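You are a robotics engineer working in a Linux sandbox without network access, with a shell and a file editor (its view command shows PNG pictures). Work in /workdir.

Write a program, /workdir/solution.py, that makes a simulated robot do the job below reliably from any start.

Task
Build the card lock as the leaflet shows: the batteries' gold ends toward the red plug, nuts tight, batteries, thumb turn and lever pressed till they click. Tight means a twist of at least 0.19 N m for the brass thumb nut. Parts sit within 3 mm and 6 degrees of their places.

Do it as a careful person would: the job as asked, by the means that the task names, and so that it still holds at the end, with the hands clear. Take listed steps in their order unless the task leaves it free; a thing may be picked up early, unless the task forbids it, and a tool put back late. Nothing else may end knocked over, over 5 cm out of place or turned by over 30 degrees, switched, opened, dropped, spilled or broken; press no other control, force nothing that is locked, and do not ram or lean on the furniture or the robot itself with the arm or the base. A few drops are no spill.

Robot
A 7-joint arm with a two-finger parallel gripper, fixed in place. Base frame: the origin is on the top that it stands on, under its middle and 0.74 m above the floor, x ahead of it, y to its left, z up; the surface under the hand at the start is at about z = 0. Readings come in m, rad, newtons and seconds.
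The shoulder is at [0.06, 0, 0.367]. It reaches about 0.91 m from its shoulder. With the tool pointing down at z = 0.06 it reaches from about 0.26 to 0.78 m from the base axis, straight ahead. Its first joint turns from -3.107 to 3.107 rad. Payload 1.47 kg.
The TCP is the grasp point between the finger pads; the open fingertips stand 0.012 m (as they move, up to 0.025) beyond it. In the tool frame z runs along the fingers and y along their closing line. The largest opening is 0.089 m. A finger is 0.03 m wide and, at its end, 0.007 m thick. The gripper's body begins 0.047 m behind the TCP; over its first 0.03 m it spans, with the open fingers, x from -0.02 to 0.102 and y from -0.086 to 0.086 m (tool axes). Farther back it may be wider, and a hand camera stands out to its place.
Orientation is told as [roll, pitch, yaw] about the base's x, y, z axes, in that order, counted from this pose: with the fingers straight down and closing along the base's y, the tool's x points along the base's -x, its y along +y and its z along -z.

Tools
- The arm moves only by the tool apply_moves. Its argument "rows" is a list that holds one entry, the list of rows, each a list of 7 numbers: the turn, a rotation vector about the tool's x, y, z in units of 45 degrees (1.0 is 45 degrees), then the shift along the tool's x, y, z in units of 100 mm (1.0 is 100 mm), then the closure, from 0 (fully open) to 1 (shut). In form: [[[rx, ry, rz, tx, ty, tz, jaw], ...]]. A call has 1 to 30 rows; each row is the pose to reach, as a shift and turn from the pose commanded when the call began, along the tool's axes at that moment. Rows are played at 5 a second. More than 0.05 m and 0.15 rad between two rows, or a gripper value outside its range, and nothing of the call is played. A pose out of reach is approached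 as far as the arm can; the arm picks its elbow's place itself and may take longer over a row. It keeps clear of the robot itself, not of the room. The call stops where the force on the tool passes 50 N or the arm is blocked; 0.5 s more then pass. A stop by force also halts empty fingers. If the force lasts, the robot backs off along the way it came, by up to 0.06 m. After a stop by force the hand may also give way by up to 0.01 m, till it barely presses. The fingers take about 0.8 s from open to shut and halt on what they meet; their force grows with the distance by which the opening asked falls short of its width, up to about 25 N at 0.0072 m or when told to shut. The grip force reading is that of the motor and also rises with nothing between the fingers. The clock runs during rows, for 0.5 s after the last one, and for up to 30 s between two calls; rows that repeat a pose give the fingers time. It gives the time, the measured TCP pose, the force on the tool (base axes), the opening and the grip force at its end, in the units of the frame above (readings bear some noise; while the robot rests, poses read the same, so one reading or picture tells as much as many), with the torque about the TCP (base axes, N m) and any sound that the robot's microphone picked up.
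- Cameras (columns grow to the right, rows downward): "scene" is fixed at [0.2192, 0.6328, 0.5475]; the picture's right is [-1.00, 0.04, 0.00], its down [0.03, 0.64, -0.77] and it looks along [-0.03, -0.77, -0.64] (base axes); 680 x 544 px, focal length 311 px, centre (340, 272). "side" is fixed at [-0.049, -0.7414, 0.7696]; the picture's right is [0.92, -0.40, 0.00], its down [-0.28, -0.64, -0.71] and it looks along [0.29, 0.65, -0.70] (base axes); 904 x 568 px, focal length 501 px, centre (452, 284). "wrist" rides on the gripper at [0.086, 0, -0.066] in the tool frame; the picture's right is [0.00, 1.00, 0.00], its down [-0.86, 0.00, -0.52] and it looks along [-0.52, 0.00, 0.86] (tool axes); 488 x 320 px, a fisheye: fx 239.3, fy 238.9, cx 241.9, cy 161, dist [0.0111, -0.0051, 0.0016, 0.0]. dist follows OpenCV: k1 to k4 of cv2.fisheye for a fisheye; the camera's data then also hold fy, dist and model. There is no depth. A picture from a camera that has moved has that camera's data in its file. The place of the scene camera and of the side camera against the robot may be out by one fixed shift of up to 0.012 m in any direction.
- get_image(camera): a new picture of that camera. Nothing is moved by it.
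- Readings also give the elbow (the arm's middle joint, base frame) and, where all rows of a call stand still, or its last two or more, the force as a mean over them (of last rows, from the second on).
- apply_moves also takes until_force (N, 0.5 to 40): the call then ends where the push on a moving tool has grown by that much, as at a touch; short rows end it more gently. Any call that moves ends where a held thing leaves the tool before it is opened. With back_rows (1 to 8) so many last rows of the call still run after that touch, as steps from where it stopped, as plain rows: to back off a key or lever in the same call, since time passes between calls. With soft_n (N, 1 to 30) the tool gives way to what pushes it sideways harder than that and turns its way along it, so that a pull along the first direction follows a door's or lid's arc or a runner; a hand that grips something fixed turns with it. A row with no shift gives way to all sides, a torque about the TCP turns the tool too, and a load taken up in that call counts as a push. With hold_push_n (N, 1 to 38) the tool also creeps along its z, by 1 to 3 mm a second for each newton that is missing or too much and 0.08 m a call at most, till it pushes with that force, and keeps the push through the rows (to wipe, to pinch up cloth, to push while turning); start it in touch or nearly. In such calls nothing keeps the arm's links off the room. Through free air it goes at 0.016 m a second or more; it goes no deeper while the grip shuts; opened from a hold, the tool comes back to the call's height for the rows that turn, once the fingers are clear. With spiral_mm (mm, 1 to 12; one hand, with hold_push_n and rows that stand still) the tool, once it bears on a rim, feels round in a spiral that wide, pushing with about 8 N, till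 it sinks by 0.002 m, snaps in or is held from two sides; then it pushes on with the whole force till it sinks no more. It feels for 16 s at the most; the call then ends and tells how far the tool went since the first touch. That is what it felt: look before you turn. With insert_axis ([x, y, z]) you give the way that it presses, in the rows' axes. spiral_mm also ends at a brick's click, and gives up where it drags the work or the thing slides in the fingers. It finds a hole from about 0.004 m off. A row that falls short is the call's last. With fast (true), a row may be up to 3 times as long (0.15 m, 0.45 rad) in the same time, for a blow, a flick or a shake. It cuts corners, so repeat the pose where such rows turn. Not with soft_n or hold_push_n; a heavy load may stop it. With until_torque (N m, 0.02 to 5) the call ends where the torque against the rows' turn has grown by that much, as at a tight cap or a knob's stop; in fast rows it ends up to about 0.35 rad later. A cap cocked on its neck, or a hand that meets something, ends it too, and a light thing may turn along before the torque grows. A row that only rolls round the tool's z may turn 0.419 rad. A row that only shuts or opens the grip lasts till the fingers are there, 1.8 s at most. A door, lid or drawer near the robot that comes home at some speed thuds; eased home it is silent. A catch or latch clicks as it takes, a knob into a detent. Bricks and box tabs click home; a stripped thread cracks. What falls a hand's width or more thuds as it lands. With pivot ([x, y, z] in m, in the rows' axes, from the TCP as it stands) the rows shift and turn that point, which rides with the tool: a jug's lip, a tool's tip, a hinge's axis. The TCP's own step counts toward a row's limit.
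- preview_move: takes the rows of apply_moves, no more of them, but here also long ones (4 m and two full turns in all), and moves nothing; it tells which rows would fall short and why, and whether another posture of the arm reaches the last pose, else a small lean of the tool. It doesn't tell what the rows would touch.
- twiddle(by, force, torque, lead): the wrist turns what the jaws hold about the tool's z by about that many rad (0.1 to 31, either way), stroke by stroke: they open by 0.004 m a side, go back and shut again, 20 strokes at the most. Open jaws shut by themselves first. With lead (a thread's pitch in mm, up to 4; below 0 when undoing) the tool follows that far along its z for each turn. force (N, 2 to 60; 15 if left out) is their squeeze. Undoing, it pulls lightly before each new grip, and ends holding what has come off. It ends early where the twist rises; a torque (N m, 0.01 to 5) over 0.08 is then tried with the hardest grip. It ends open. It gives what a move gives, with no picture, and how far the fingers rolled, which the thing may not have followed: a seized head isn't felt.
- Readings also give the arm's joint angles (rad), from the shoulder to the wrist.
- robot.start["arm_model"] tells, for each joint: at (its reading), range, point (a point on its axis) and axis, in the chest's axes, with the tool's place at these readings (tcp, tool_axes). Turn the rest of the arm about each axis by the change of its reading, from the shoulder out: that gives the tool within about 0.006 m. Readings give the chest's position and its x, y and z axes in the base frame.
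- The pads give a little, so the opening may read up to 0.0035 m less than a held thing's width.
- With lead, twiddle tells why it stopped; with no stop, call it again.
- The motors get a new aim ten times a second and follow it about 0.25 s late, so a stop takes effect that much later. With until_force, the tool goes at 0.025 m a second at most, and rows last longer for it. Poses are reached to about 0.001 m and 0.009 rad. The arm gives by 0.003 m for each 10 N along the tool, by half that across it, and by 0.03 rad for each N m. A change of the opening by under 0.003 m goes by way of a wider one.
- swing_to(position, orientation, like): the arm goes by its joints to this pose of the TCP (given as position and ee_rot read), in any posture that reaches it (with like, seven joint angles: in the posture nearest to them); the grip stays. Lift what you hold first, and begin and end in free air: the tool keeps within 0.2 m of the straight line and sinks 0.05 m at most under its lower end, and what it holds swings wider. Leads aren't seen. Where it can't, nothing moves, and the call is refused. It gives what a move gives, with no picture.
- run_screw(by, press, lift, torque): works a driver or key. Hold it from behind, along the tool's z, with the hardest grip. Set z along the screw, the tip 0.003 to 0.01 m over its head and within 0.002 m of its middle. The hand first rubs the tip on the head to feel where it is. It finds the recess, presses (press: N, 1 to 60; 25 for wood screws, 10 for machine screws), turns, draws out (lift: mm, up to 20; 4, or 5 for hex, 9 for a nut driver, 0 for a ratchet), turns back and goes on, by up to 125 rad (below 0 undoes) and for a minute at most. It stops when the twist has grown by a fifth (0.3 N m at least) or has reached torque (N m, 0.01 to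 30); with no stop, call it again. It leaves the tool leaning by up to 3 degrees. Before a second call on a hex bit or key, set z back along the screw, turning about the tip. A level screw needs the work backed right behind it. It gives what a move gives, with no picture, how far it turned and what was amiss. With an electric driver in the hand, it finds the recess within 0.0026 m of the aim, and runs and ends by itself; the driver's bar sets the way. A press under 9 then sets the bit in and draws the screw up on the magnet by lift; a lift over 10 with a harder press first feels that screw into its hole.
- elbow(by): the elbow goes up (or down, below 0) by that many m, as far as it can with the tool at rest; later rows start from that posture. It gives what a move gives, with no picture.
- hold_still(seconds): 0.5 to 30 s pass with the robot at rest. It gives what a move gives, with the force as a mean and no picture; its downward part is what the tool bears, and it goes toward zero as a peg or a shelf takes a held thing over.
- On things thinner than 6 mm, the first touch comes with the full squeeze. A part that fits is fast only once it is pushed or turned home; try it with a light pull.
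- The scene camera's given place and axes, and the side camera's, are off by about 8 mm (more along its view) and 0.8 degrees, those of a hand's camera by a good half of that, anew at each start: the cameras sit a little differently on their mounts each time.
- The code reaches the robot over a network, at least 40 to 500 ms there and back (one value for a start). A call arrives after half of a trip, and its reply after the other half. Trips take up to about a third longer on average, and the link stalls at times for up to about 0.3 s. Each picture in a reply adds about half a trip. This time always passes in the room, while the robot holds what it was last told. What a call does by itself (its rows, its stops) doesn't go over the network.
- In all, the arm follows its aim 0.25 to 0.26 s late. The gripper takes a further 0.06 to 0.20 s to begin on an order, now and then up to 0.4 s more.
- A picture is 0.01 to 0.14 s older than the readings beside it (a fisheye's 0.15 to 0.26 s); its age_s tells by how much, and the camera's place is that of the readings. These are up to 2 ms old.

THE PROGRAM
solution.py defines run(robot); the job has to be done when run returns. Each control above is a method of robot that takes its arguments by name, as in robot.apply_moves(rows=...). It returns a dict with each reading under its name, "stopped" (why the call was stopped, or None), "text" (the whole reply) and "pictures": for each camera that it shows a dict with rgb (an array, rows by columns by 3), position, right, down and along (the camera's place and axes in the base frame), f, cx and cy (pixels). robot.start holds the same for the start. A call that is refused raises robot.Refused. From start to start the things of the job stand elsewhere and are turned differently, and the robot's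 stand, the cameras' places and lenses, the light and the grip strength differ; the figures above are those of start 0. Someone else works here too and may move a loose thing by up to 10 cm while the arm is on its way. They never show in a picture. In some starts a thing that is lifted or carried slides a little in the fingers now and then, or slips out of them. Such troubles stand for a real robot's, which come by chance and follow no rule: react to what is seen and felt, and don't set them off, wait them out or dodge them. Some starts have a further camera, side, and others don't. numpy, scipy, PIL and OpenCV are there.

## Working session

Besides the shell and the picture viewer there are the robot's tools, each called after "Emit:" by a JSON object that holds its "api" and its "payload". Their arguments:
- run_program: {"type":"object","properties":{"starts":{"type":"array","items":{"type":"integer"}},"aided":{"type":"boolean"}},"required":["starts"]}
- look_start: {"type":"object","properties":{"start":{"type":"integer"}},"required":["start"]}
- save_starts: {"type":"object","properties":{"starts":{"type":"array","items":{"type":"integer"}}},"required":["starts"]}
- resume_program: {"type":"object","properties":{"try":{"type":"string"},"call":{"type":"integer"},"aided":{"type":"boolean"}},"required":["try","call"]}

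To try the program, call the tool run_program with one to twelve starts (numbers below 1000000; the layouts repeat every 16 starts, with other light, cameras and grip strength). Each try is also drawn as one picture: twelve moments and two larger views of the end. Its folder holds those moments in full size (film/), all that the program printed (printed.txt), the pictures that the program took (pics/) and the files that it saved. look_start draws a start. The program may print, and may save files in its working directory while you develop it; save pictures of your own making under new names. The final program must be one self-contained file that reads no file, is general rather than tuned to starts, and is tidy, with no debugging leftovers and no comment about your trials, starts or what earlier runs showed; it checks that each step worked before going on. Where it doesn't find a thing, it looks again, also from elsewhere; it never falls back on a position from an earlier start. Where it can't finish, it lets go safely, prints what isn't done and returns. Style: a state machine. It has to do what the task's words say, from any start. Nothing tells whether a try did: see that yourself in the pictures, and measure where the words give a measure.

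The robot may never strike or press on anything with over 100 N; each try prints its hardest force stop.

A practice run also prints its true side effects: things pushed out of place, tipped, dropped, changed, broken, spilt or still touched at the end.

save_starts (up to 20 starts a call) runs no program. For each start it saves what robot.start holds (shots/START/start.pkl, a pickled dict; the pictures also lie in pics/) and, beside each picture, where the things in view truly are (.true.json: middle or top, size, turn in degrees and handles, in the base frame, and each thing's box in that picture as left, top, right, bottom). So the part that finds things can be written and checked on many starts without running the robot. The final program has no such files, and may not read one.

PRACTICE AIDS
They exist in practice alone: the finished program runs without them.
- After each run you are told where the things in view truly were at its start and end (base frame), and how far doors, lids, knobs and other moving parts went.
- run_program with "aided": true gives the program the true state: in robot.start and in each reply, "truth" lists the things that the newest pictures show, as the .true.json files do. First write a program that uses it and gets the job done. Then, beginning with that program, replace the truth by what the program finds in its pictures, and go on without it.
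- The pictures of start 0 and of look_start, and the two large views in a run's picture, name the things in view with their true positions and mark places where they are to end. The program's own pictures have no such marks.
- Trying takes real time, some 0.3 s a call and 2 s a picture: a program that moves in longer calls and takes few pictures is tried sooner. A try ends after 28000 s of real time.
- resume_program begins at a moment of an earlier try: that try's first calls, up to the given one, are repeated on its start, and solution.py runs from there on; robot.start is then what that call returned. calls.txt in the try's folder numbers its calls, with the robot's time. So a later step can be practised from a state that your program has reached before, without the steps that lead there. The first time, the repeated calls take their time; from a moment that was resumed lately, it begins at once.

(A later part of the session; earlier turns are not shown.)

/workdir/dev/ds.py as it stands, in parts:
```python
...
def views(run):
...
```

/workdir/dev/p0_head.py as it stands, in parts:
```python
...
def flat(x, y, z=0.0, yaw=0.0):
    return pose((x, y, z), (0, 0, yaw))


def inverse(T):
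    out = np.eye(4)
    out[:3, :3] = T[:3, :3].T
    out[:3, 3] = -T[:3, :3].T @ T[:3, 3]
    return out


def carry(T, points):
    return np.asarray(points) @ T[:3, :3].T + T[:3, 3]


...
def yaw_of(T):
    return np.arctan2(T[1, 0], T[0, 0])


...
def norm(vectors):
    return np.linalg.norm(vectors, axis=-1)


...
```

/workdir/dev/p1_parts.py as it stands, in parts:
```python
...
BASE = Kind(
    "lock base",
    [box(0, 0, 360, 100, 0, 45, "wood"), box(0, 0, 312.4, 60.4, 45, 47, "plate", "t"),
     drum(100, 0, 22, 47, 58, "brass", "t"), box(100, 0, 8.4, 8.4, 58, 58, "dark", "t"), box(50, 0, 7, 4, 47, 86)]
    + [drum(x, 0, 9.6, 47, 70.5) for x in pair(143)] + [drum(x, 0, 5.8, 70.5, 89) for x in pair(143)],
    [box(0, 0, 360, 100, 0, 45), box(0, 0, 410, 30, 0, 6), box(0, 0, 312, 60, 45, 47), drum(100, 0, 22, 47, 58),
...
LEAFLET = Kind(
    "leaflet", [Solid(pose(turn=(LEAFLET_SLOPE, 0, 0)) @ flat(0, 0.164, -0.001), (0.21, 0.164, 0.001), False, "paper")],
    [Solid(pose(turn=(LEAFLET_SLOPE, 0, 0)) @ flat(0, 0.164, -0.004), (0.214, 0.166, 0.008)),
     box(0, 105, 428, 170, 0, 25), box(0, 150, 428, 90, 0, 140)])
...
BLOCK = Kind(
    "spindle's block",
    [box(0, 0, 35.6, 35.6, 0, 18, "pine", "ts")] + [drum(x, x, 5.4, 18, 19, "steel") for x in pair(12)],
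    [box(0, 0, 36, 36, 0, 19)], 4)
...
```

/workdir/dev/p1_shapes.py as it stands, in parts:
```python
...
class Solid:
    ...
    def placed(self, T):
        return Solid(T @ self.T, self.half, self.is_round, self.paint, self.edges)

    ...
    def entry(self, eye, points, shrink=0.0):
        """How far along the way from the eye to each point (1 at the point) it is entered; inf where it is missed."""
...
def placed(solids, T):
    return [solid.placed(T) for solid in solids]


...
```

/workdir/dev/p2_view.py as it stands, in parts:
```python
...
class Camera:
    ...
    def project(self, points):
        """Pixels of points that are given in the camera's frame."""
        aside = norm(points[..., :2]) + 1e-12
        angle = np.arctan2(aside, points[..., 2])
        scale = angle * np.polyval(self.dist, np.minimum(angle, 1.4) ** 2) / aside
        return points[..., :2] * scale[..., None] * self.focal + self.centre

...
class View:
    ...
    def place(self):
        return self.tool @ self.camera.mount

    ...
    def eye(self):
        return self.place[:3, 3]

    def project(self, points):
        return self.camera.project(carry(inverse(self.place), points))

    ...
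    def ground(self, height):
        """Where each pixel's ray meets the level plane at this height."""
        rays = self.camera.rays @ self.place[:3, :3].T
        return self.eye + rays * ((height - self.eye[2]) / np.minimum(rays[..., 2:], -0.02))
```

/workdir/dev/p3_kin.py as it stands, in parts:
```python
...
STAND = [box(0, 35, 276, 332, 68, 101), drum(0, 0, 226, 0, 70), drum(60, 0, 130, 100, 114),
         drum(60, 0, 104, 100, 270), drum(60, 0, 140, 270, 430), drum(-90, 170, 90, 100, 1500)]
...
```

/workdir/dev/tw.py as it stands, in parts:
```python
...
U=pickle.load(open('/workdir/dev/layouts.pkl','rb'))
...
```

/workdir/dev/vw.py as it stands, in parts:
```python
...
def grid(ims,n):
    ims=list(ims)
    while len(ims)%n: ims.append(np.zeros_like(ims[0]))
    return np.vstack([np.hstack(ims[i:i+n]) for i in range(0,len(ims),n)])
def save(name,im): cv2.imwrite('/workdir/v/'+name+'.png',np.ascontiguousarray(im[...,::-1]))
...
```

```bash
cd /workdir/dev && cat e8.py logw.py ld.py tw.py ds.py fit0.py k5.py
```

```text
import os,re,pickle
NAMES={'square spindle':SPINDLE,'brass cam':CAM,'motor unit':MOTOR,'reader board':BOARD,'battery holder':HOLDER,'lock cover':COVER,'blue battery':BATTERY,'brass thumb nut':NUT,'thumb turn':THUMB_TURN,'lever handle':LEVER,'leaflet':LEAFLET}
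OFF={LEVER:flat(0,-0.0505),LEAFLET:flat(0,-0.0965)}
def tpose(t): return flat(*t['centre'][:2],t['foot_top_z'][0],np.radians(t['yaw']))@OFF.get(NAMES[t['name']],np.eye(4))
def run(robot):
    robot=Logged(robot); a=Arm(robot); cam=Camera(robot.start); rng=np.random.default_rng(0)
    L=int(re.search(r'start(\d+)',os.getcwd()).group(1))%16
    U=pickle.load(open('/workdir/dev/layouts.pkl','rb'))[L]; B=U[-1][1]
    th=[Thing(NAMES[n],B@T@OFF.get(NAMES[n],np.eye(4))) for n,T in U[:-1]]
    if not any(t.kind is LEAFLET for t in th): th.append(Thing(LEAFLET,B@flat(0.02,0.18)))
    th+=[Thing(BASE,B),Thing(BLOCK,B@flat(0.26,-0.04))]
    fixed=[box(0,535,3000,200,-100,1500).placed(B),box(0,0,4000,4000,-100,0)]
    def solids(skip=None): return [s for t in th if t is not skip for s in t.hull()]+fixed
    def travel(q):
        r=route(a.q,q,hand_balls(a.width),solids())
        if r is None: print('no route',a.q,q); return False
        try:
            for w in r:
                q0=a.q; n=int(abs(w-q0)[:6].max()/1.2)+1
                for k in range(1,n+1):
                    a.swing(q0+(w-q0)*k/n)
                    if a.stopped: print('STOP',a.stopped); return False
                if abs(a.q-w).max()>0.6: print('dq',a.q,w)
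        except robot.Refused as e: print('refused',a.q,w,e); return False
        return True
    def pic(tag):
        robot.tag=tag; r=robot.get_image(camera='wrist'); robot.tag=''
        for t in r['truth']:
            if t['name'] in NAMES:
                T=tpose(t); c=min([x for x in th if x.kind is NAMES[t['name']]],key=lambda x:norm(x.T[:2,3]-T[:2,3]))
                if norm(c.T[:2,3]-T[:2,3])>0.005: print('moved',t['name'],c.T[:2,3],T[:2,3],tag)
                c.T=T
    def viewpose(X,dist,yaw,lean):
        R=flat(0,0,0,yaw)@pose(turn=(0,lean,0))@FINGERS_DOWN
        off=carry(cam.mount,np.array([0,-0.13,0.99])*dist)
        return shifted(R,X-R[:3,:3]@off)
    def look(X,dist,tag,yaws=None,leans=(0,0.2,0.4,-0.2)):
        best=(np.inf,None); az=np.arctan2(X[1],X[0]-0.06); so=solids(); hb=hand_balls(a.width)
        for yaw in (az+PI+np.arange(-3,5)*PI/4 if yaws is None else yaws):
            for lean in leans:
                T=viewpose(X,dist,yaw,lean)
                if clearance(balls_at(T,hb),so)<0.025 or hidden(X[None]+[0,0,.012],(T@cam.mount)[:3,3],STAND+[s for t in th if t.kind is LEAFLET for s in t.hull()])[0]: continue
                q,c=best_posture(T,hb,so,None,0.012)
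                if q is None: continue
                c+=abs(lean-(0.3 if yaws is None else 0))+0.1*norm(q-a.q)
                if c<best[0]: best=(c,q)
        if best[1] is None: print('no view',tag,X); return
        if travel(best[1]): pic(tag)
    a.move(shifted(a.aim,UP*max(0,0.32-a.aim[2,3])),rest=0,step=0.04)
    for az in (-0.6,0.6):
        look(np.array([0.06+0.3*np.cos(az),0.3*np.sin(az),0]),0.42,'first',[az+PI],(0.2,))
    for u,v in [(-0.42,-0.14),(-0.42,0.17),(0,0.16),(0.42,0.17),(0.42,-0.14)]:
        look(carry(B,[u,v,0]),0.33,'survey')
    for u,yaw in [(0.08,0),(0.08,PI),(0.08,PI/2),(-0.08,PI/2),(-0.08,0),(-0.08,PI)]:
        look(carry(B,[u,0,0.047]),0.19,'base',[yaw_of(B)+yaw+d for d in (0,0.4,-0.4)],(0,))
    parts=[t for t in th if t.kind.grips]
    parts.sort(key=lambda t:-(inverse(B)@t.T)[0,3])
    for p in parts:
        for attempt in range(2):
            best=(np.inf,None); so=solids(p)[:-1]; T0=p.T
            for gs in (exact_grasps(p.kind),rough_grasps(p.kind,rng)):
                for g in gs:
                    if g.cost>best[0]: break
                    T=p.T@g.hold; q,c1=way_in(T,backed_off(T),g.opening,so)
                    if q is not None and g.cost+c1+0.05*norm(q-a.q)<best[0]: best=(g.cost+c1+0.05*norm(q-a.q),q,g)
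                if best[1] is not None: break
            if best[1] is None: print('no grasp',p.kind.name); break
            g=best[2]; a.jaw=float(1-g.opening/WIDEST)
            if not travel(best[1]): break
            a.open_to(g.opening); pic(('pre',p.kind.name))
            if norm(p.T[:2,3]-T0[:2,3])>0.004: continue
            if g.cost>0.45 or best[0]>1.5:
                T=p.T@g.hold; a.move(backed_off(T,0.004),step=0.01,until_force=5.)
                print('down',p.kind.name,p.T[:2,3],round(best[0],1),(a.at[:3,3]-T[:3,3])*1e3,a.stopped,[l for l in a.text.split('\n') if 'reach' in l])
                pic(('at',p.kind.name)); a.move(backed_off(T),rest=0)
            break


import pickle as _pickle, time as _time
np.set_printoptions(precision=2,suppress=True,linewidth=200)
class Logged:
    """dev only: records every call"""
    def __init__(s,robot):
        s._r=robot; s.start=robot.start; s.Refused=robot.Refused; s.tag=''; s.n=0
        s.f=open('calls.pkl','wb'); _pickle.dump(('start',{},dict(robot.start),'',0),s.f); s.truth=robot.start.get('truth')
    def __getattr__(s,name):
        fn=getattr(s._r,name)
        def call(**kw):
            t=_time.time()
            try: r=fn(**kw)
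            except s._r.Refused as e:
                _pickle.dump((name,kw,str(e),s.tag,_time.time()-t),s.f); s.f.flush(); raise
            s.n+=1
            if r.get('truth') is not None and r.get('pictures'): s.truth=r['truth']
            _pickle.dump((name,kw,dict(r),s.tag,_time.time()-t),s.f); s.f.flush()
            return r
        return call
import pickle,glob
def calls(run):
    f=open(glob.glob(f'/workdir/runs/{run}*/calls.pkl')[0] if not run.startswith('/') else run+'/calls.pkl','rb'); out=[]
    while True:
        try: out.append(pickle.load(f))
        except Exception: return out
for f in ('p0_head','p1_shapes','p1_parts','p3_kin','p3_plan'): exec(open(f'/workdir/dev/{f}.py').read())
import pickle,time
np.set_printoptions(precision=2,suppress=True,linewidth=200)
NAMES={'square spindle':SPINDLE,'brass cam':CAM,'motor unit':MOTOR,'reader board':BOARD,'battery holder':HOLDER,'lock cover':COVER,'blue battery':BATTERY,'brass thumb nut':NUT,'thumb turn':THUMB_TURN,'lever handle':LEVER,'leaflet':LEAFLET}
OFF={LEVER:flat(0,-0.0505),LEAFLET:flat(0,-0.0965)}
U=pickle.load(open('/workdir/dev/layouts.pkl','rb'))
def layout(i):
    B=U[i][-1][1]; th=[Thing(NAMES[n],B@T@OFF.get(NAMES[n],np.eye(4))) for n,T in U[i][:-1]]
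    if not any(t.kind is LEAFLET for t in th): th.append(Thing(LEAFLET,B@flat(0.02,0.2)))
    th+=[Thing(BASE,B),Thing(BLOCK,B@flat(0.26,-0.04))]
    return B,th
exec(open('/workdir/dev/tw.py').read()); exec(open('/workdir/dev/p2_view.py').read())
from ld import *
from vw import grid,save,gain
def tpose(t): return flat(*t['centre'][:2],t['foot_top_z'][0],np.radians(t['yaw']))@OFF.get(NAMES[t['name']],np.eye(4))
def views(run):
    C=calls(run); cam=Camera(C[0][2]); last=C[0][2]; V=[]
    for i,(name,kw,r,tag,_) in enumerate(C[1:]):
        if not isinstance(r,dict): continue
        if 'position' in r: last=r
        if name=='get_image' and 'wrist' in r['pictures']:
            v=View(cam,r['pictures']['wrist']['rgb'],tool_pose(last),last['grip_width']); v.tag=tag; v.index=i+1
            v.truth=[(NAMES[t['name']],tpose(t),t) for t in r.get('truth') or [] if t['name'] in NAMES]; V.append(v)
    return cam,V
def masked(v):
    im=v.rgb.copy(); e=v.free^(cv2.erode(v.free.astype(np.uint8),np.ones((3,3)))>0); im[e]=(255,0,255); return im
exec(open('/workdir/dev/p0_head.py').read())
from vw import *
from scipy.optimize import least_squares
MOUNT=np.eye(4); MOUNT[:3,:3]=np.array([[0,1,0],[-0.8559,0,-0.5171],[-0.5171,0,0.8559]]).T; MOUNT[:3,3]=[0.0863,0,-0.0659]
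MOUNT[:3,:3]=Rotation.from_matrix(MOUNT[:3,:3]).as_matrix()
def proj(P,X):
    x,y,z=X[...,0],X[...,1],X[...,2]
    r=np.hypot(x,y)+1e-12; th=np.arctan2(r,z); k=P['dist']; t2=th*th
    td=th*(1+t2*(k[0]+t2*(k[1]+t2*(k[2]+t2*k[3]))))
    return np.stack([P['f']*td*x/r+P['cx']-.5,P['fy']*td*y/r+P['cy']-.5],-1)
def camT(P,src='tool'):
    if src=='tool': return tool_pose({'position':P['tcp'],'ee_rot':P['ee_rot']})@MOUNT
    T=np.eye(4); T[:3,:3]=Rotation.from_matrix(np.array([P['right'],P['down'],P['along']]).T).as_matrix(); T[:3,3]=P['position']; return T
# prim: dict(kind box/cyl, c(x,y), h(hx,hy), z(z0,z1), solid, edges 't','s','b')
def samples(prims,eye,step=0.0015):
    I=[];U=[];Tg=[]
    for i,p in enumerate(prims):
        hx,hy=p['h']; z0,z1=p['z']
        for e in p['e']:
            if e in 'tb':
                w=1. if e=='t' else 0.
                if p['k']=='cyl':
                    n=max(10,int(2*PI*hx/step)); a=np.arange(n)*2*PI/n
                    u=np.c_[np.cos(a),np.sin(a),a*0+w]; t=np.c_[-np.sin(a),np.cos(a),a*0]
                else:
                    u=[];t=[]
                    for s in (-1,1):
                        n=min(25,max(1,int(2*hx/step)-1)); a=(np.arange(n)+1)/(n+1)*2-1; u+=[(x,s,w) for x in a]; t+=[(1,0,0)]*n
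                        n=min(25,max(1,int(2*hy/step)-1)); a=(np.arange(n)+1)/(n+1)*2-1; u+=[(s,x,w) for x in a]; t+=[(0,1,0)]*n
            else:
                n=max(2,int((z1-z0)/step/1.5)); a=(np.arange(n)+1)/(n+1)
                d=eye[:2]-p['c']
                if p['k']=='cyl':
                    b=np.arctan2(d[1],d[0]); g=np.arccos(min(1,hx/np.hypot(*d)))
                    cs=[(np.cos(b+s*g),np.sin(b+s*g)) for s in (-1,1)]
                else: cs=[(x,y) for x in(-1,1) for y in (-1,1) if (x*d[0]>hx)!=(y*d[1]>hy)]
                u=[(x,y,w) for x,y in cs for w in a]; t=[(0,0,1)]*len(u)
            if len(u): U.append(np.array(u,float));Tg.append(np.array(t,float));I+=[i]*len(u)
    return np.array(I),np.vstack(U),np.vstack(Tg)
def pts(prims,I,U):
    A=np.array([[*p['c'],p['z'][0],*p['h'],p['z'][1]-p['z'][0]] for p in prims])
    return A[I,:3]+U*A[I,3:]
def hidden(prims,X,eye,eps=0.0003):
    D=eye-X; hid=np.zeros(len(X),bool)
    for p in prims:
        if not p.get('solid',True): continue
        lo=np.array([p['c'][0]-p['h'][0],p['c'][1]-p['h'][1],p['z'][0]])+eps; hi=np.array([p['c'][0]+p['h'][0],p['c'][1]+p['h'][1],p['z'][1]])-eps
        with np.errstate(all='ignore'):
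            a=(lo-X)/D;b=(hi-X)/D
        t0=np.minimum(a,b).max(1).clip(0); t1=np.maximum(a,b).min(1).clip(None,1)
        h=t0<t1
        if p['k']=='cyl':
            o=X[:,:2]-p['c']; t=np.clip(-(o*D[:,:2]).sum(1)/(D[:,:2]**2).sum(1),t0,t1)
            h&=norm(o+t[:,None]*D[:,:2])<p['h'][0]-eps
        hid|=h
    return hid
def prep(P):
    if 'F' not in P:
        P['F']=cv2.GaussianBlur(np.sqrt(P['rgb'].astype(np.float32)),(0,0),0.6)
        v,u=np.mgrid[:320,:488]; ok=(np.hypot(u-242,v-161)<240)&(u>3)&(v>3)&(u<484)&(v<316)
        ok&=~((v>198)&(abs(u-242)>70)&(abs(u-242)<115+(v-200)*0.9))
        P['ok']=ok
def measure(P,uv,n,rng):
    prep(P); s=np.arange(-rng-1,rng+1.01,0.5); t=n[:,::-1]*[1,-1]
    prof=0
    for k in (-1,0,1):
        g=(uv[:,None]+s[None,:,None]*n[:,None]+k*t[:,None]).astype(np.float32)
        prof=prof+cv2.remap(P['F'],g[...,0],g[...,1],cv2.INTER_CUBIC)/3
    G=norm(prof[:,2:]-prof[:,:-2]); s=s[1:-1]
    pk=(G[:,1:-1]>=G[:,2:])&(G[:,1:-1]>G[:,:-2])
    S=G[:,1:-1]*pk*np.exp(-0.5*(s[1:-1]/(rng*0.7))**2)
    j=S.argmax(1)+1; i=np.arange(len(j)); a,b,c=G[i,j-1],G[i,j],G[i,j+1]
    d=s[j]+0.5*np.clip(0.5*(a-c)/np.minimum(a-2*b+c,-1e-6),-1,1)
    return d,np.clip(b/0.8,0,1)*(S.max(1)>0.15)
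def observe(prims,T,P,C,rng):
    prep(P); M=inverse(C)@T; eye=inverse(M)[:3,3]
    I,U,Tg=samples(prims,eye); X=pts(prims,I,U)
    uv=proj(P,carry(M,X)); t=proj(P,carry(M,X+Tg*0.001))-uv; L=norm(t); n=t[:,::-1]*[1,-1]/(L[:,None]+1e-9)
    ij=np.round(uv).astype(int)
    ok=~hidden(prims,X,eye)&P['ok'][ij[:,1].clip(0,319),ij[:,0].clip(0,487)]&(L>0.4)
    if ok.sum()<3: return None
    d,w=measure(P,uv[ok],n[ok],rng)
    return I[ok],U[ok],uv[ok]+d[:,None]*n[ok],n[ok],w,uv[ok]
def bundle(prims,T,views,free=(),cal=np.zeros(6),fitcal=True,fitT=(0,1,5),rngs=(8,5,3,2,2),src='tool',quiet=False):
    """free: list of (prim idx, key, comp(s))"""
    def unpack(x):
        import copy
        c=cal+x[:6]*0.001 if fitcal else cal; k=6
        d=np.zeros(6); d[list(fitT)]=x[k:k+len(fitT)]*0.001; k+=len(fitT)
        pr=[dict(p,c=list(p['c']),h=list(p['h']),z=list(p['z'])) for p in prims]
        for (i,key,comps),v in zip(free,x[k:]):
            for ii in np.atleast_1d(i):
                for cc in np.atleast_1d(comps): pr[ii][key][cc]+=v*0.001
        return c,T@pose(d[:3],d[3:]),pr
    Cs=[camT(P,src) for P in views]
    for rng in rngs:
        obs=[observe(prims,T,P,C@pose(cal[:3],cal[3:]),rng) for P,C in zip(views,Cs)]
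        def res(x,raw=False):
            c,T2,pr=unpack(x); out=[]
            for P,C,o in zip(views,Cs,obs):
                if o is None: out.append(np.zeros(0)); continue
                uv=proj(P,carry(inverse(C@pose(c[:3],c[3:]))@T2,pts(pr,o[0],o[1])))
                out.append(((uv-o[2])*o[3]).sum(1)*np.sqrt(o[4]))
            return out if raw else np.r_[np.concatenate(out),x*0.02]
        r=least_squares(res,np.zeros(6+len(fitT)+len(free)),loss='cauchy',f_scale=rng/6,max_nfev=8)
        rr=res(r.x,True)
        cal,T,prims=unpack(r.x)
    if not quiet: print('cal',(cal*1000).round(2),'T',(T[:3,3]*1000).round(2),np.degrees(turn_of(T)).round(2),'mad',np.median(abs(np.concatenate(rr))).round(3))
    return prims,T,cal,rr
def draw(prims,T,P,cal,z=3,src='tool',crop=None):
    o=observe(prims,T,P,camT(P,src)@pose(cal[:3],cal[3:]),2)
    im=gain(cv2.resize(P['rgb'],None,fx=z,fy=z,interpolation=cv2.INTER_CUBIC),230).copy()
    if o is None: return im if not crop else np.zeros((crop,crop,3),np.uint8)
    for u in o[5]: cv2.circle(im,tuple(np.round((u+.5)*z-.5).astype(int)),1,(255,0,0),-1)
    if crop:
        c=((o[5].min(0)+o[5].max(0))/2*z).astype(int); im=np.pad(im,((crop,crop),(crop,crop),(0,0)))[c[1]+crop//2:c[1]+crop//2+crop,c[0]+crop//2:c[0]+crop//2+crop]
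    return im
def B(x,y,sx,sy,z0,z1,e='t',solid=True): return dict(k='box',c=[x*MM,y*MM],h=[sx*MM/2,sy*MM/2],z=[z0*MM,z1*MM],e=e,solid=solid)
def Cy(x,y,d,z0,z1,e='t',solid=True): return dict(k='cyl',c=[x*MM,y*MM],h=[d*MM/2,d*MM/2],z=[z0*MM,z1*MM],e=e,solid=solid)
def show(prims):
    for i,p in enumerate(prims): print(i,p['k'],np.round(np.array(p['c'])*1e3,2),np.round(np.array(p['h'])*2e3,2),np.round(np.array(p['z'])*1e3,2))
exec(open('/workdir/dev/tw.py').read())
rng=np.random.default_rng(0)
for L in range(16):
    B,th=layout(L); wall=box(0,535,3000,200,-100,1500).placed(B); done=set(); t0=time.time(); out=[]
    for st in STEPS:
        c=[t for t in th if t.kind is st.kind and id(t) not in done]
        p=c[0]; others=[s for t in th if t is not p for s in t.hull()]+[wall]
        ok=any(way_in(p.T@g.hold,backed_off(p.T@g.hold),g.opening,others)[0] is not None for g in exact_grasps(st.kind))
        if not ok:
            best=(np.inf,None); n=0
            for g in rough_grasps(st.kind,rng):
                if g.cost>best[0]: break
                T=p.T@g.hold; q,c1=way_in(T,backed_off(T),g.opening,others); n+=q is not None
                if g.cost+c1<best[0]: best=(g.cost+c1,np.degrees(np.arccos(-g.hold[2,2])),g.width*1e3,g.opening*1e3,c1,n,q)
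            out.append(f'{st.kind.name[:9]}{(p.T[:2,3]*1e3).round()} {np.array(best[:-1])} {best[-1]}')
        p.T=B@st.seat; done.add(id(p))
    print(L,round(time.time()-t0,1),*out,sep='\n   ')
```

View /workdir/start0/pics/000_scene.png

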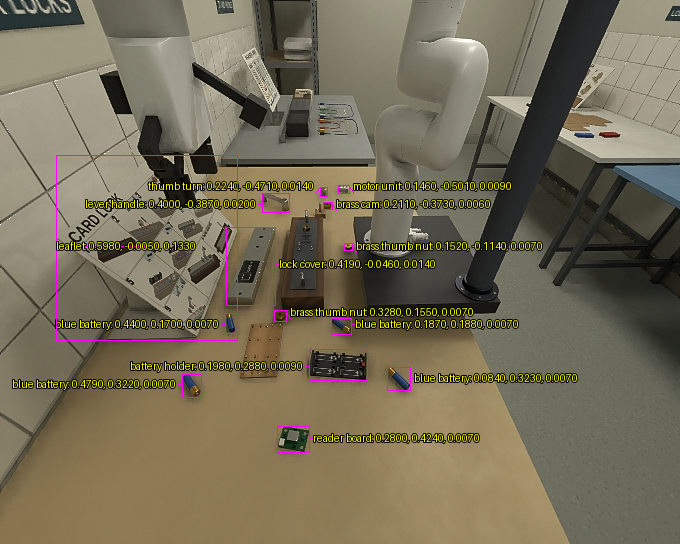

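```bash
cd /workdir/dev && cat vw.py && cat > t9.py <<'E'
exec(open('ds.py').read())
import sys
cam,V=views(sys.argv[1])
print([(i,v.tag) for i,v in enumerate(V)])
save(grid([v.rgb for v in V if v.tag in('first','survey')]+[V[8].rgb,V[10].rgb],3),'a')
E
python3 t9.py 011_start53
```

```text
import pickle,cv2,numpy as np
def load(run): return pickle.load(open(f'/workdir/runs/{run}/log.pkl','rb'))
def project(P,X):
    X=np.asarray(X,float)-P['position']
    x=X@P['right']; y=X@P['down']; z=X@P['along']
    if P.get('model')=='fisheye':
        r=np.hypot(x,y)+1e-12; th=np.arctan2(r,z); k=P['dist']; t2=th*th
        td=th*(1+t2*(k[0]+t2*(k[1]+t2*(k[2]+t2*k[3]))))
        return np.stack([P['f']*td*x/r+P['cx'],P['fy']*td*y/r+P['cy']],-1)
    return np.stack([P['f']*x/z+P['cx'],P['f']*y/z+P['cy']],-1)
def rect(P,o,u,v,w,h,res):
    a,b=np.meshgrid((np.arange(int(w/res))+.5)*res-w/2,(np.arange(int(h/res))+.5)*res-h/2)
    X=np.array(o)+a[...,None]*np.array(u)+b[...,None]*np.array(v)
    uv=project(P,X).astype(np.float32)
    return cv2.remap(P['rgb'],uv[...,0],uv[...,1],cv2.INTER_CUBIC)
def grid(ims,n):
    ims=list(ims)
    while len(ims)%n: ims.append(np.zeros_like(ims[0]))
    return np.vstack([np.hstack(ims[i:i+n]) for i in range(0,len(ims),n)])
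def save(name,im): cv2.imwrite('/workdir/v/'+name+'.png',np.ascontiguousarray(im[...,::-1]))
def gain(im,t=200):
    return np.clip(im.astype(float)*t/np.percentile(im,98),0,255).astype(np.uint8)
[(0, 'first'), (1, 'first'), (2, 'survey'), (3, 'survey'), (4, 'survey'), (5, 'survey'), (6, 'survey'), (7, 'base'), (8, 'base'), (9, 'base'), (10, 'base'), (11, 'base'), (12, 'base'), (13, ('pre', 'nut')), (14, ('pre', 'motor unit')), (15, ('pre', 'lever')), (16, ('pre', 'cam')), (17, ('pre', 'spindle')), (18, ('pre', 'thumb turn')), (19, ('pre', 'cover')), (20, ('pre', 'battery')), (21, ('at', 'battery')), (22, ('pre', 'nut')), (23, ('pre', 'battery')), (24, ('pre', 'battery')), (25, ('pre', 'battery')), (26, ('at', 'battery')), (27, ('pre', 'battery holder')), (28, ('pre', 'reader board'))]Traceback (most recent call last):
  File "/workdir/dev/t9.py", line 5, in <module>
    save(grid([v.rgb for v in V if v.tag in('first','survey')]+[V[8].rgb,V[10].rgb],3),'a')
    ~~~~^^^^^^^^^^^^^^^^^^^^^^^^^^^^^^^^^^^^^^^^^^^^^^^^^^^^^^^^^^^^^^^^^^^^^^^^^^^^^^^^^^^
  File "/workdir/dev/vw.py", line 20, in save
    def save(name,im): cv2.imwrite('/workdir/v/'+name+'.png',np.ascontiguousarray(im[...,::-1]))
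                                   ~~~~~~~~~~~~~^~~~~
numpy._core._exceptions._UFuncNoLoopError: ufunc 'add' did not contain a loop with signature matching types (dtype('<U11'), dtype('uint8')) -> None
```

```bash
cd /workdir/dev && cat > t9.py <<'E'
exec(open('ds.py').read())
import sys
cam,V=views(sys.argv[1])
save('a',grid([v.rgb for v in V if v.tag in('first','survey')]+[V[8].rgb,V[10].rgb],3))
E
python3 t9.py 011_start53
```

```text
(no output)
```

View /workdir/v/a.png

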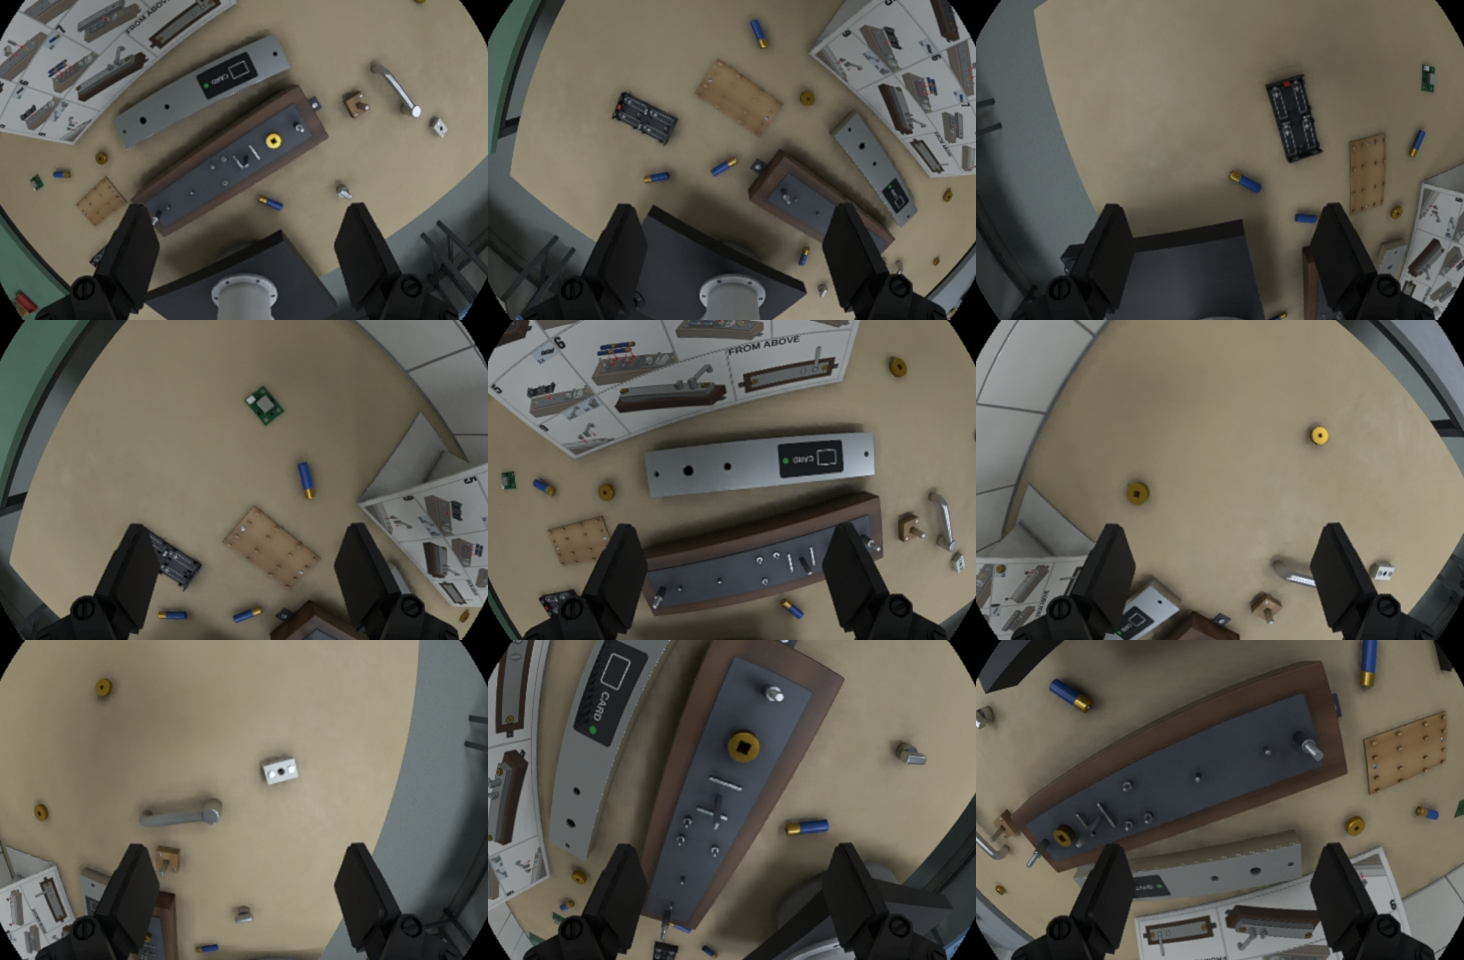

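```bash
cd /workdir/dev && cat >> ds.py <<'E'
import os
RUNS=sorted(d for d in os.listdir('/workdir/runs') if d[:3] in('010','011'))
def lay(run): return int(run.split('start')[1])%16
def base_of(run): return U[lay(run)][-1][1]
E
cat > t10.py <<'E'
exec(open('ds.py').read())
for run in RUNS:
    cam,V=views(run); B=base_of(run); out=[]
    for v in V:
        c=v.rgb[v.free].astype(float); f=np.log((c[:,[0,2]]+6)/(c[:,[1]]+6))
        ok=(c[:,1]>50)&(f[:,0]-f[:,1]>0.15)
        H,a,b=np.histogram2d(f[ok,0],f[ok,1],bins=(50,80),range=((-.1,.4),(-.8,0))); H=cv2.GaussianBlur(H,(0,0),1.5); i,j=np.unravel_index(H.argmax(),H.shape)
        m=ok&(abs(f[:,0]-a[i]-.005)<.03)&(abs(f[:,1]-b[j]-.005)<.05)
        out.append([*np.median(f[m],0),np.median(c[m,1]),m.mean()])
    out=np.array(out); lf=[inverse(B)@T for v in V for k,T,t in v.truth if k is LEAFLET]
    print(run[4:],out[:7].mean(0),out[:7].std(0),out.min(0),out.max(0),'leaf',(lf[0][:2,3]*1e3).round(),round(np.degrees(yaw_of(lf[0]))),(B[:2,3]*1e3).round())
E
python3 t10.py
```

```text
start48 [  0.14  -0.3  124.86   0.63] [0.   0.01 7.18 0.12] [ 0.06 -0.32 85.    0.22] [  0.15  -0.12 136.     0.92] leaf [-45. 225.] 0 [276. -50.]
start50 [  0.07  -0.23 149.71   0.57] [ 0.    0.01 10.07  0.14] [ 0.07 -0.26 98.    0.21] [  0.08  -0.21 168.     0.9 ] leaf [ 15. 216.] 0 [ 226. -200.]
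start57 [  0.13  -0.28 128.86   0.61] [0.   0.01 7.12 0.14] [ 0.12 -0.3  89.    0.2 ] [  0.14  -0.27 145.     0.89] leaf [  0. 208.] 0 [ 226. -150.]
start62 [  0.21  -0.35 107.29   0.63] [0.   0.   8.63 0.13] [ 0.21 -0.36 74.    0.18] [  0.22  -0.33 133.     0.89] leaf [ -9. 221.] -1 [276. 150.]
start49 [  0.12  -0.26 136.14   0.59] [ 0.    0.   11.41  0.13] [ 0.12 -0.28 97.    0.16] [  0.13  -0.25 162.     0.97] leaf [  3. 195.] 4 [ 276. -150.]
start51 [  0.11  -0.28 104.14   0.6 ] [0.   0.01 5.11 0.13] [ 0.1  -0.3  79.    0.23] [  0.11  -0.27 111.     0.94] leaf [ 24. 225.] 1 [ 276. -200.]
start52 [ 0.14 -0.27 98.14  0.61] [0.   0.01 5.72 0.13] [ 0.13 -0.28 76.    0.17] [  0.15  -0.26 113.     0.95] leaf [  6. 212.] 1 [ 276. -150.]
start53 [  0.06  -0.18 123.43   0.63] [ 0.    0.01 11.41  0.13] [ 0.05 -0.19 90.    0.22] [  0.07  -0.17 141.     0.89] leaf [-31. 214.] 0 [ 276. -100.]
start54 [  0.09  -0.25 143.71   0.62] [ 0.    0.01 12.86  0.1 ] [  0.09  -0.27 110.     0.19] [  0.1   -0.23 169.     0.92] leaf [102. 206.] 4 [ 276. -150.]
start55 [  0.13  -0.3  120.     0.63] [0.   0.01 4.84 0.12] [ 0.05 -0.31 85.    0.14] [  0.13  -0.12 142.     0.98] leaf [ 71. 200.] -4 [ 276. -200.]
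start56 [  0.11  -0.29 108.57   0.6 ] [ 0.    0.   12.62  0.13] [ 0.1  -0.32 75.    0.19] [  0.11  -0.28 130.     0.92] leaf [ -5. 216.] 0 [ 276. -250.]
start58 [  0.14  -0.28 128.57   0.62] [0.   0.   6.74 0.11] [ 0.06 -0.29 89.    0.17] [  0.15  -0.1  140.     0.91] leaf [ 31. 216.] 2 [ 276. -150.]
start59 [  0.19  -0.35 137.71   0.52] [ 0.01  0.01 13.47  0.18] [ 0.1  -0.36 91.    0.27] [  0.21  -0.16 150.     0.86] leaf [ 86. 176.] 1 [276. 150.]
start60 [  0.08  -0.22 111.57   0.64] [0.   0.01 5.01 0.16] [ 0.08 -0.23 80.    0.14] [  0.08  -0.21 140.     0.94] leaf [-10. 188.] 4 [ 230. -159.]
start61 [  0.1   -0.29 144.29   0.59] [0.   0.01 9.36 0.14] [ 0.1  -0.31 91.    0.13] [  0.11  -0.28 158.     0.89] leaf [-20. 175.] 0 [301. -89.]
start63 [  0.15  -0.31 121.43   0.61] [0.   0.01 7.65 0.13] [ 0.07 -0.33 84.    0.29] [  0.17  -0.13 132.     0.92] leaf [-31. 211.] -2 [ 276. -150.]
```

```bash
cd /workdir/dev && cat > t11.py <<'E'
exec(open('ds.py').read())
def tones(rgb):
    L=np.log(cv2.GaussianBlur(rgb.astype(np.float32),(0,0),0.7)+6)
    return np.dstack([L[...,0]-L[...,1],L[...,2]-L[...,1],L[...,1]])
def table_tone(V):
    f=np.vstack([tones(v.rgb)[v.free] for v in V]); f=f[(f[:,2]>4)&(f[:,0]-f[:,1]>0.15)]
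    m=np.median(f,0)
    for r in (0.1,0.06,0.04,0.03): m=np.median(f[norm(f[:,:2]-m[:2])<r],0)
    return m
def rel(v,m):
    f=tones(v.rgb)-m.astype(np.float32); t=((norm(f[...,:2])<0.05)&(f[...,2]>-0.7)&v.free).astype(np.float32)
    sm=lambda a:cv2.resize(cv2.GaussianBlur(cv2.resize(a,None,fx=1/8,fy=1/8,interpolation=cv2.INTER_AREA),(0,0),4),a.shape[::-1])
    f[...,2]-=(sm(f[...,2]*t)-0.002)/(sm(t)+0.01); return f
S={}
for run in RUNS:
    cam,V=views(run); B=base_of(run); m=table_tone(V[:2])
    for v in V:
        if v.tag[0]=='at': continue
        f=rel(v,m); th=[(k,T) for k,T,t in v.truth]+[(BASE,B),(BLOCK,B@flat(.26,-.04))]
        P=v.eye+cam.rays@v.place[:3,:3].T; depth=np.full(P.shape[:2],np.inf); lab=np.zeros(P.shape[:2],int); names=['table']
        for k,T in th+[(None,np.eye(4))]:
            for s in (placed(k.looks,T) if k else STAND[:3]):
                px=v.project(carry(s.T,np.array(list(itertools.product(*[(-1,0,1)]*3)))*s.half)); lo=(px.min(0)-25).clip(0).astype(int); hi=(px.max(0)+25).clip(0).astype(int)
                w=np.s_[lo[1]:hi[1],lo[0]:hi[0]]
                if P[w].size==0: continue
                d=s.entry(v.eye,P[w],-1e-4); names.append((k.name+':'+s.paint) if k and s.paint else None); c=d<depth[w]; depth[w][c]=d[c]; lab[w][c]=len(names)-1
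        G=carry(inverse(B),v.ground(0)); ontable=(abs(G[...,0])<.55)&(G[...,1]>-.3)&(G[...,1]<.33)
        inner=(ndimage.maximum_filter(lab,5)==ndimage.minimum_filter(lab,5))&v.free&(cam.rays[...,2]>0.68)&((lab>0)|ontable)
        for i,n in enumerate(names):
            if n:
                x=f[inner&(lab==i)]
                if len(x): S.setdefault(n,[]).append(x[np.random.randint(len(x),size=min(len(x),2000 if n=='table' else 150))])
S={n:np.vstack(x) for n,x in S.items()}; pickle.dump(S,open('tones.pkl','wb'))
ims=[]
for n,x in S.items():
    print(f'{n:26s}',len(x),*np.percentile(x,[5,50,95],axis=0).T)
    if len(x)<150: continue
    im=[]
    for a,b,ra,rb in ((0,1,(-1,1),(-1.4,1.2)),(2,1,(-2.6,1.3),(-1.4,1.2))):
        H=np.histogram2d(x[:,b],x[:,a],bins=170,range=(rb,ra))[0]; im.append(np.log1p(H)/np.log1p(H.max())*255)
    im=np.hstack(im); im[92,::3]=90; im[::3,85]=90; im[::3,170+113]=90; im[:,-1]=200; im[-1]=200; im=np.dstack([im]*3).astype(np.uint8).copy(); cv2.putText(im,n,(3,12),0,.45,(255,255,0)); ims.append(im)
save('a',grid(ims,4))
E
time python3 t11.py
```

```text
table                      864000 [-0.01  0.    0.03] [-0.07 -0.    0.03] [-0.47  0.01  0.09]
spindle:steel              7981 [-0.07  0.06  0.12] [-0.15 -0.05  0.17] [-0.84 -0.41  0.07]
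cam:brass                  14460 [-0.01  0.14  0.27] [-1.18 -0.74 -0.01] [-0.98 -0.35  0.47]
motor unit:white           14059 [-0.11 -0.08 -0.  ] [0.01 0.16 0.21] [-0.77  0.01  0.35]
reader board:steel         8189 [-0.66 -0.13 -0.07] [-0.23  0.14  0.25] [-1.03 -0.14  0.62]
cover:grey                 40188 [-0.12 -0.1   0.01] [-0.03  0.17  0.24] [-0.92 -0.01  0.49]
battery:blue               43936 [-0.58 -0.37  0.01] [0.   0.66 0.79] [-1.21 -0.58 -0.09]
battery:brass              26874 [-0.02  0.1   0.2 ] [-0.9  -0.43  0.06] [-0.74 -0.27  0.41]
nut:brass                  24816 [-0.    0.14  0.26] [-1.18 -0.73  0.  ] [-1.01 -0.36  0.44]
thumb turn:steel           15365 [-0.11 -0.04  0.01] [-0.04  0.09  0.24] [-0.83 -0.28  0.27]
lever:steel                35678 [-0.12 -0.05  0.02] [-0.04  0.1   0.25] [-0.54 -0.2   0.39]
leaflet:paper              31767 [-0.09 -0.07  0.09] [0.03 0.17 0.19] [-0.88  0.1   0.42]
lock base:wood             45441 [-0.    0.14  0.23] [-0.2  -0.02  0.16] [-1.47 -0.66 -0.24]
lock base:plate            31420 [-0.15 -0.13 -0.03] [0.17 0.27 0.29] [-0.84 -0.47 -0.2 ]
lock base:brass            12209 [-0.13  0.13  0.25] [-1.01 -0.65  0.27] [-1.7  -0.55  0.07]
spindle's block:pine       20902 [0.02 0.12 0.19] [-0.29 -0.11  0.02] [-1.06 -0.38 -0.09]
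reader board:green         9400 [-0.84 -0.38 -0.01] [-0.28 -0.07  0.13] [-1.09 -0.57 -0.02]
battery holder:black       37141 [-0.13 -0.1   0.02] [-0.    0.21  0.26] [-2.08 -1.   -0.17]
reader board:white         2025 [-0.51 -0.11 -0.  ] [-0.13  0.15  0.21] [-1.   -0.04  0.34]
motor unit:steel           3886 [-0.12 -0.1  -0.07] [0.14 0.2  0.25] [-0.25  0.16  0.5 ]
cover:black                600 [-0.19 -0.11 -0.09] [0.12 0.19 0.23] [-1.31 -0.79  0.06]
spindle's block:steel      269 [-0.09  0.06  0.17] [-0.24 -0.01  0.23] [-0.69 -0.13  0.15]
battery holder:red         1298 [-0.11  0.57  1.29] [0.08 0.2  0.26] [-2.55 -1.17 -0.6 ]
lock base:dark             75 [0.15 0.21 0.41] [-1.37 -1.01 -0.87] [-1.44 -0.91 -0.67]
cover:dark                 46 [-0.16 -0.11  0.  ] [0.11 0.19 0.23] [-2.35 -1.12 -0.03]
cam:dark                   9 [0.12 0.12 0.41] [-1.23 -0.71 -0.7 ] [-1.51 -0.01  0.01]
real	0m30.042s
user	0m29.860s
sys	0m0.362s
```

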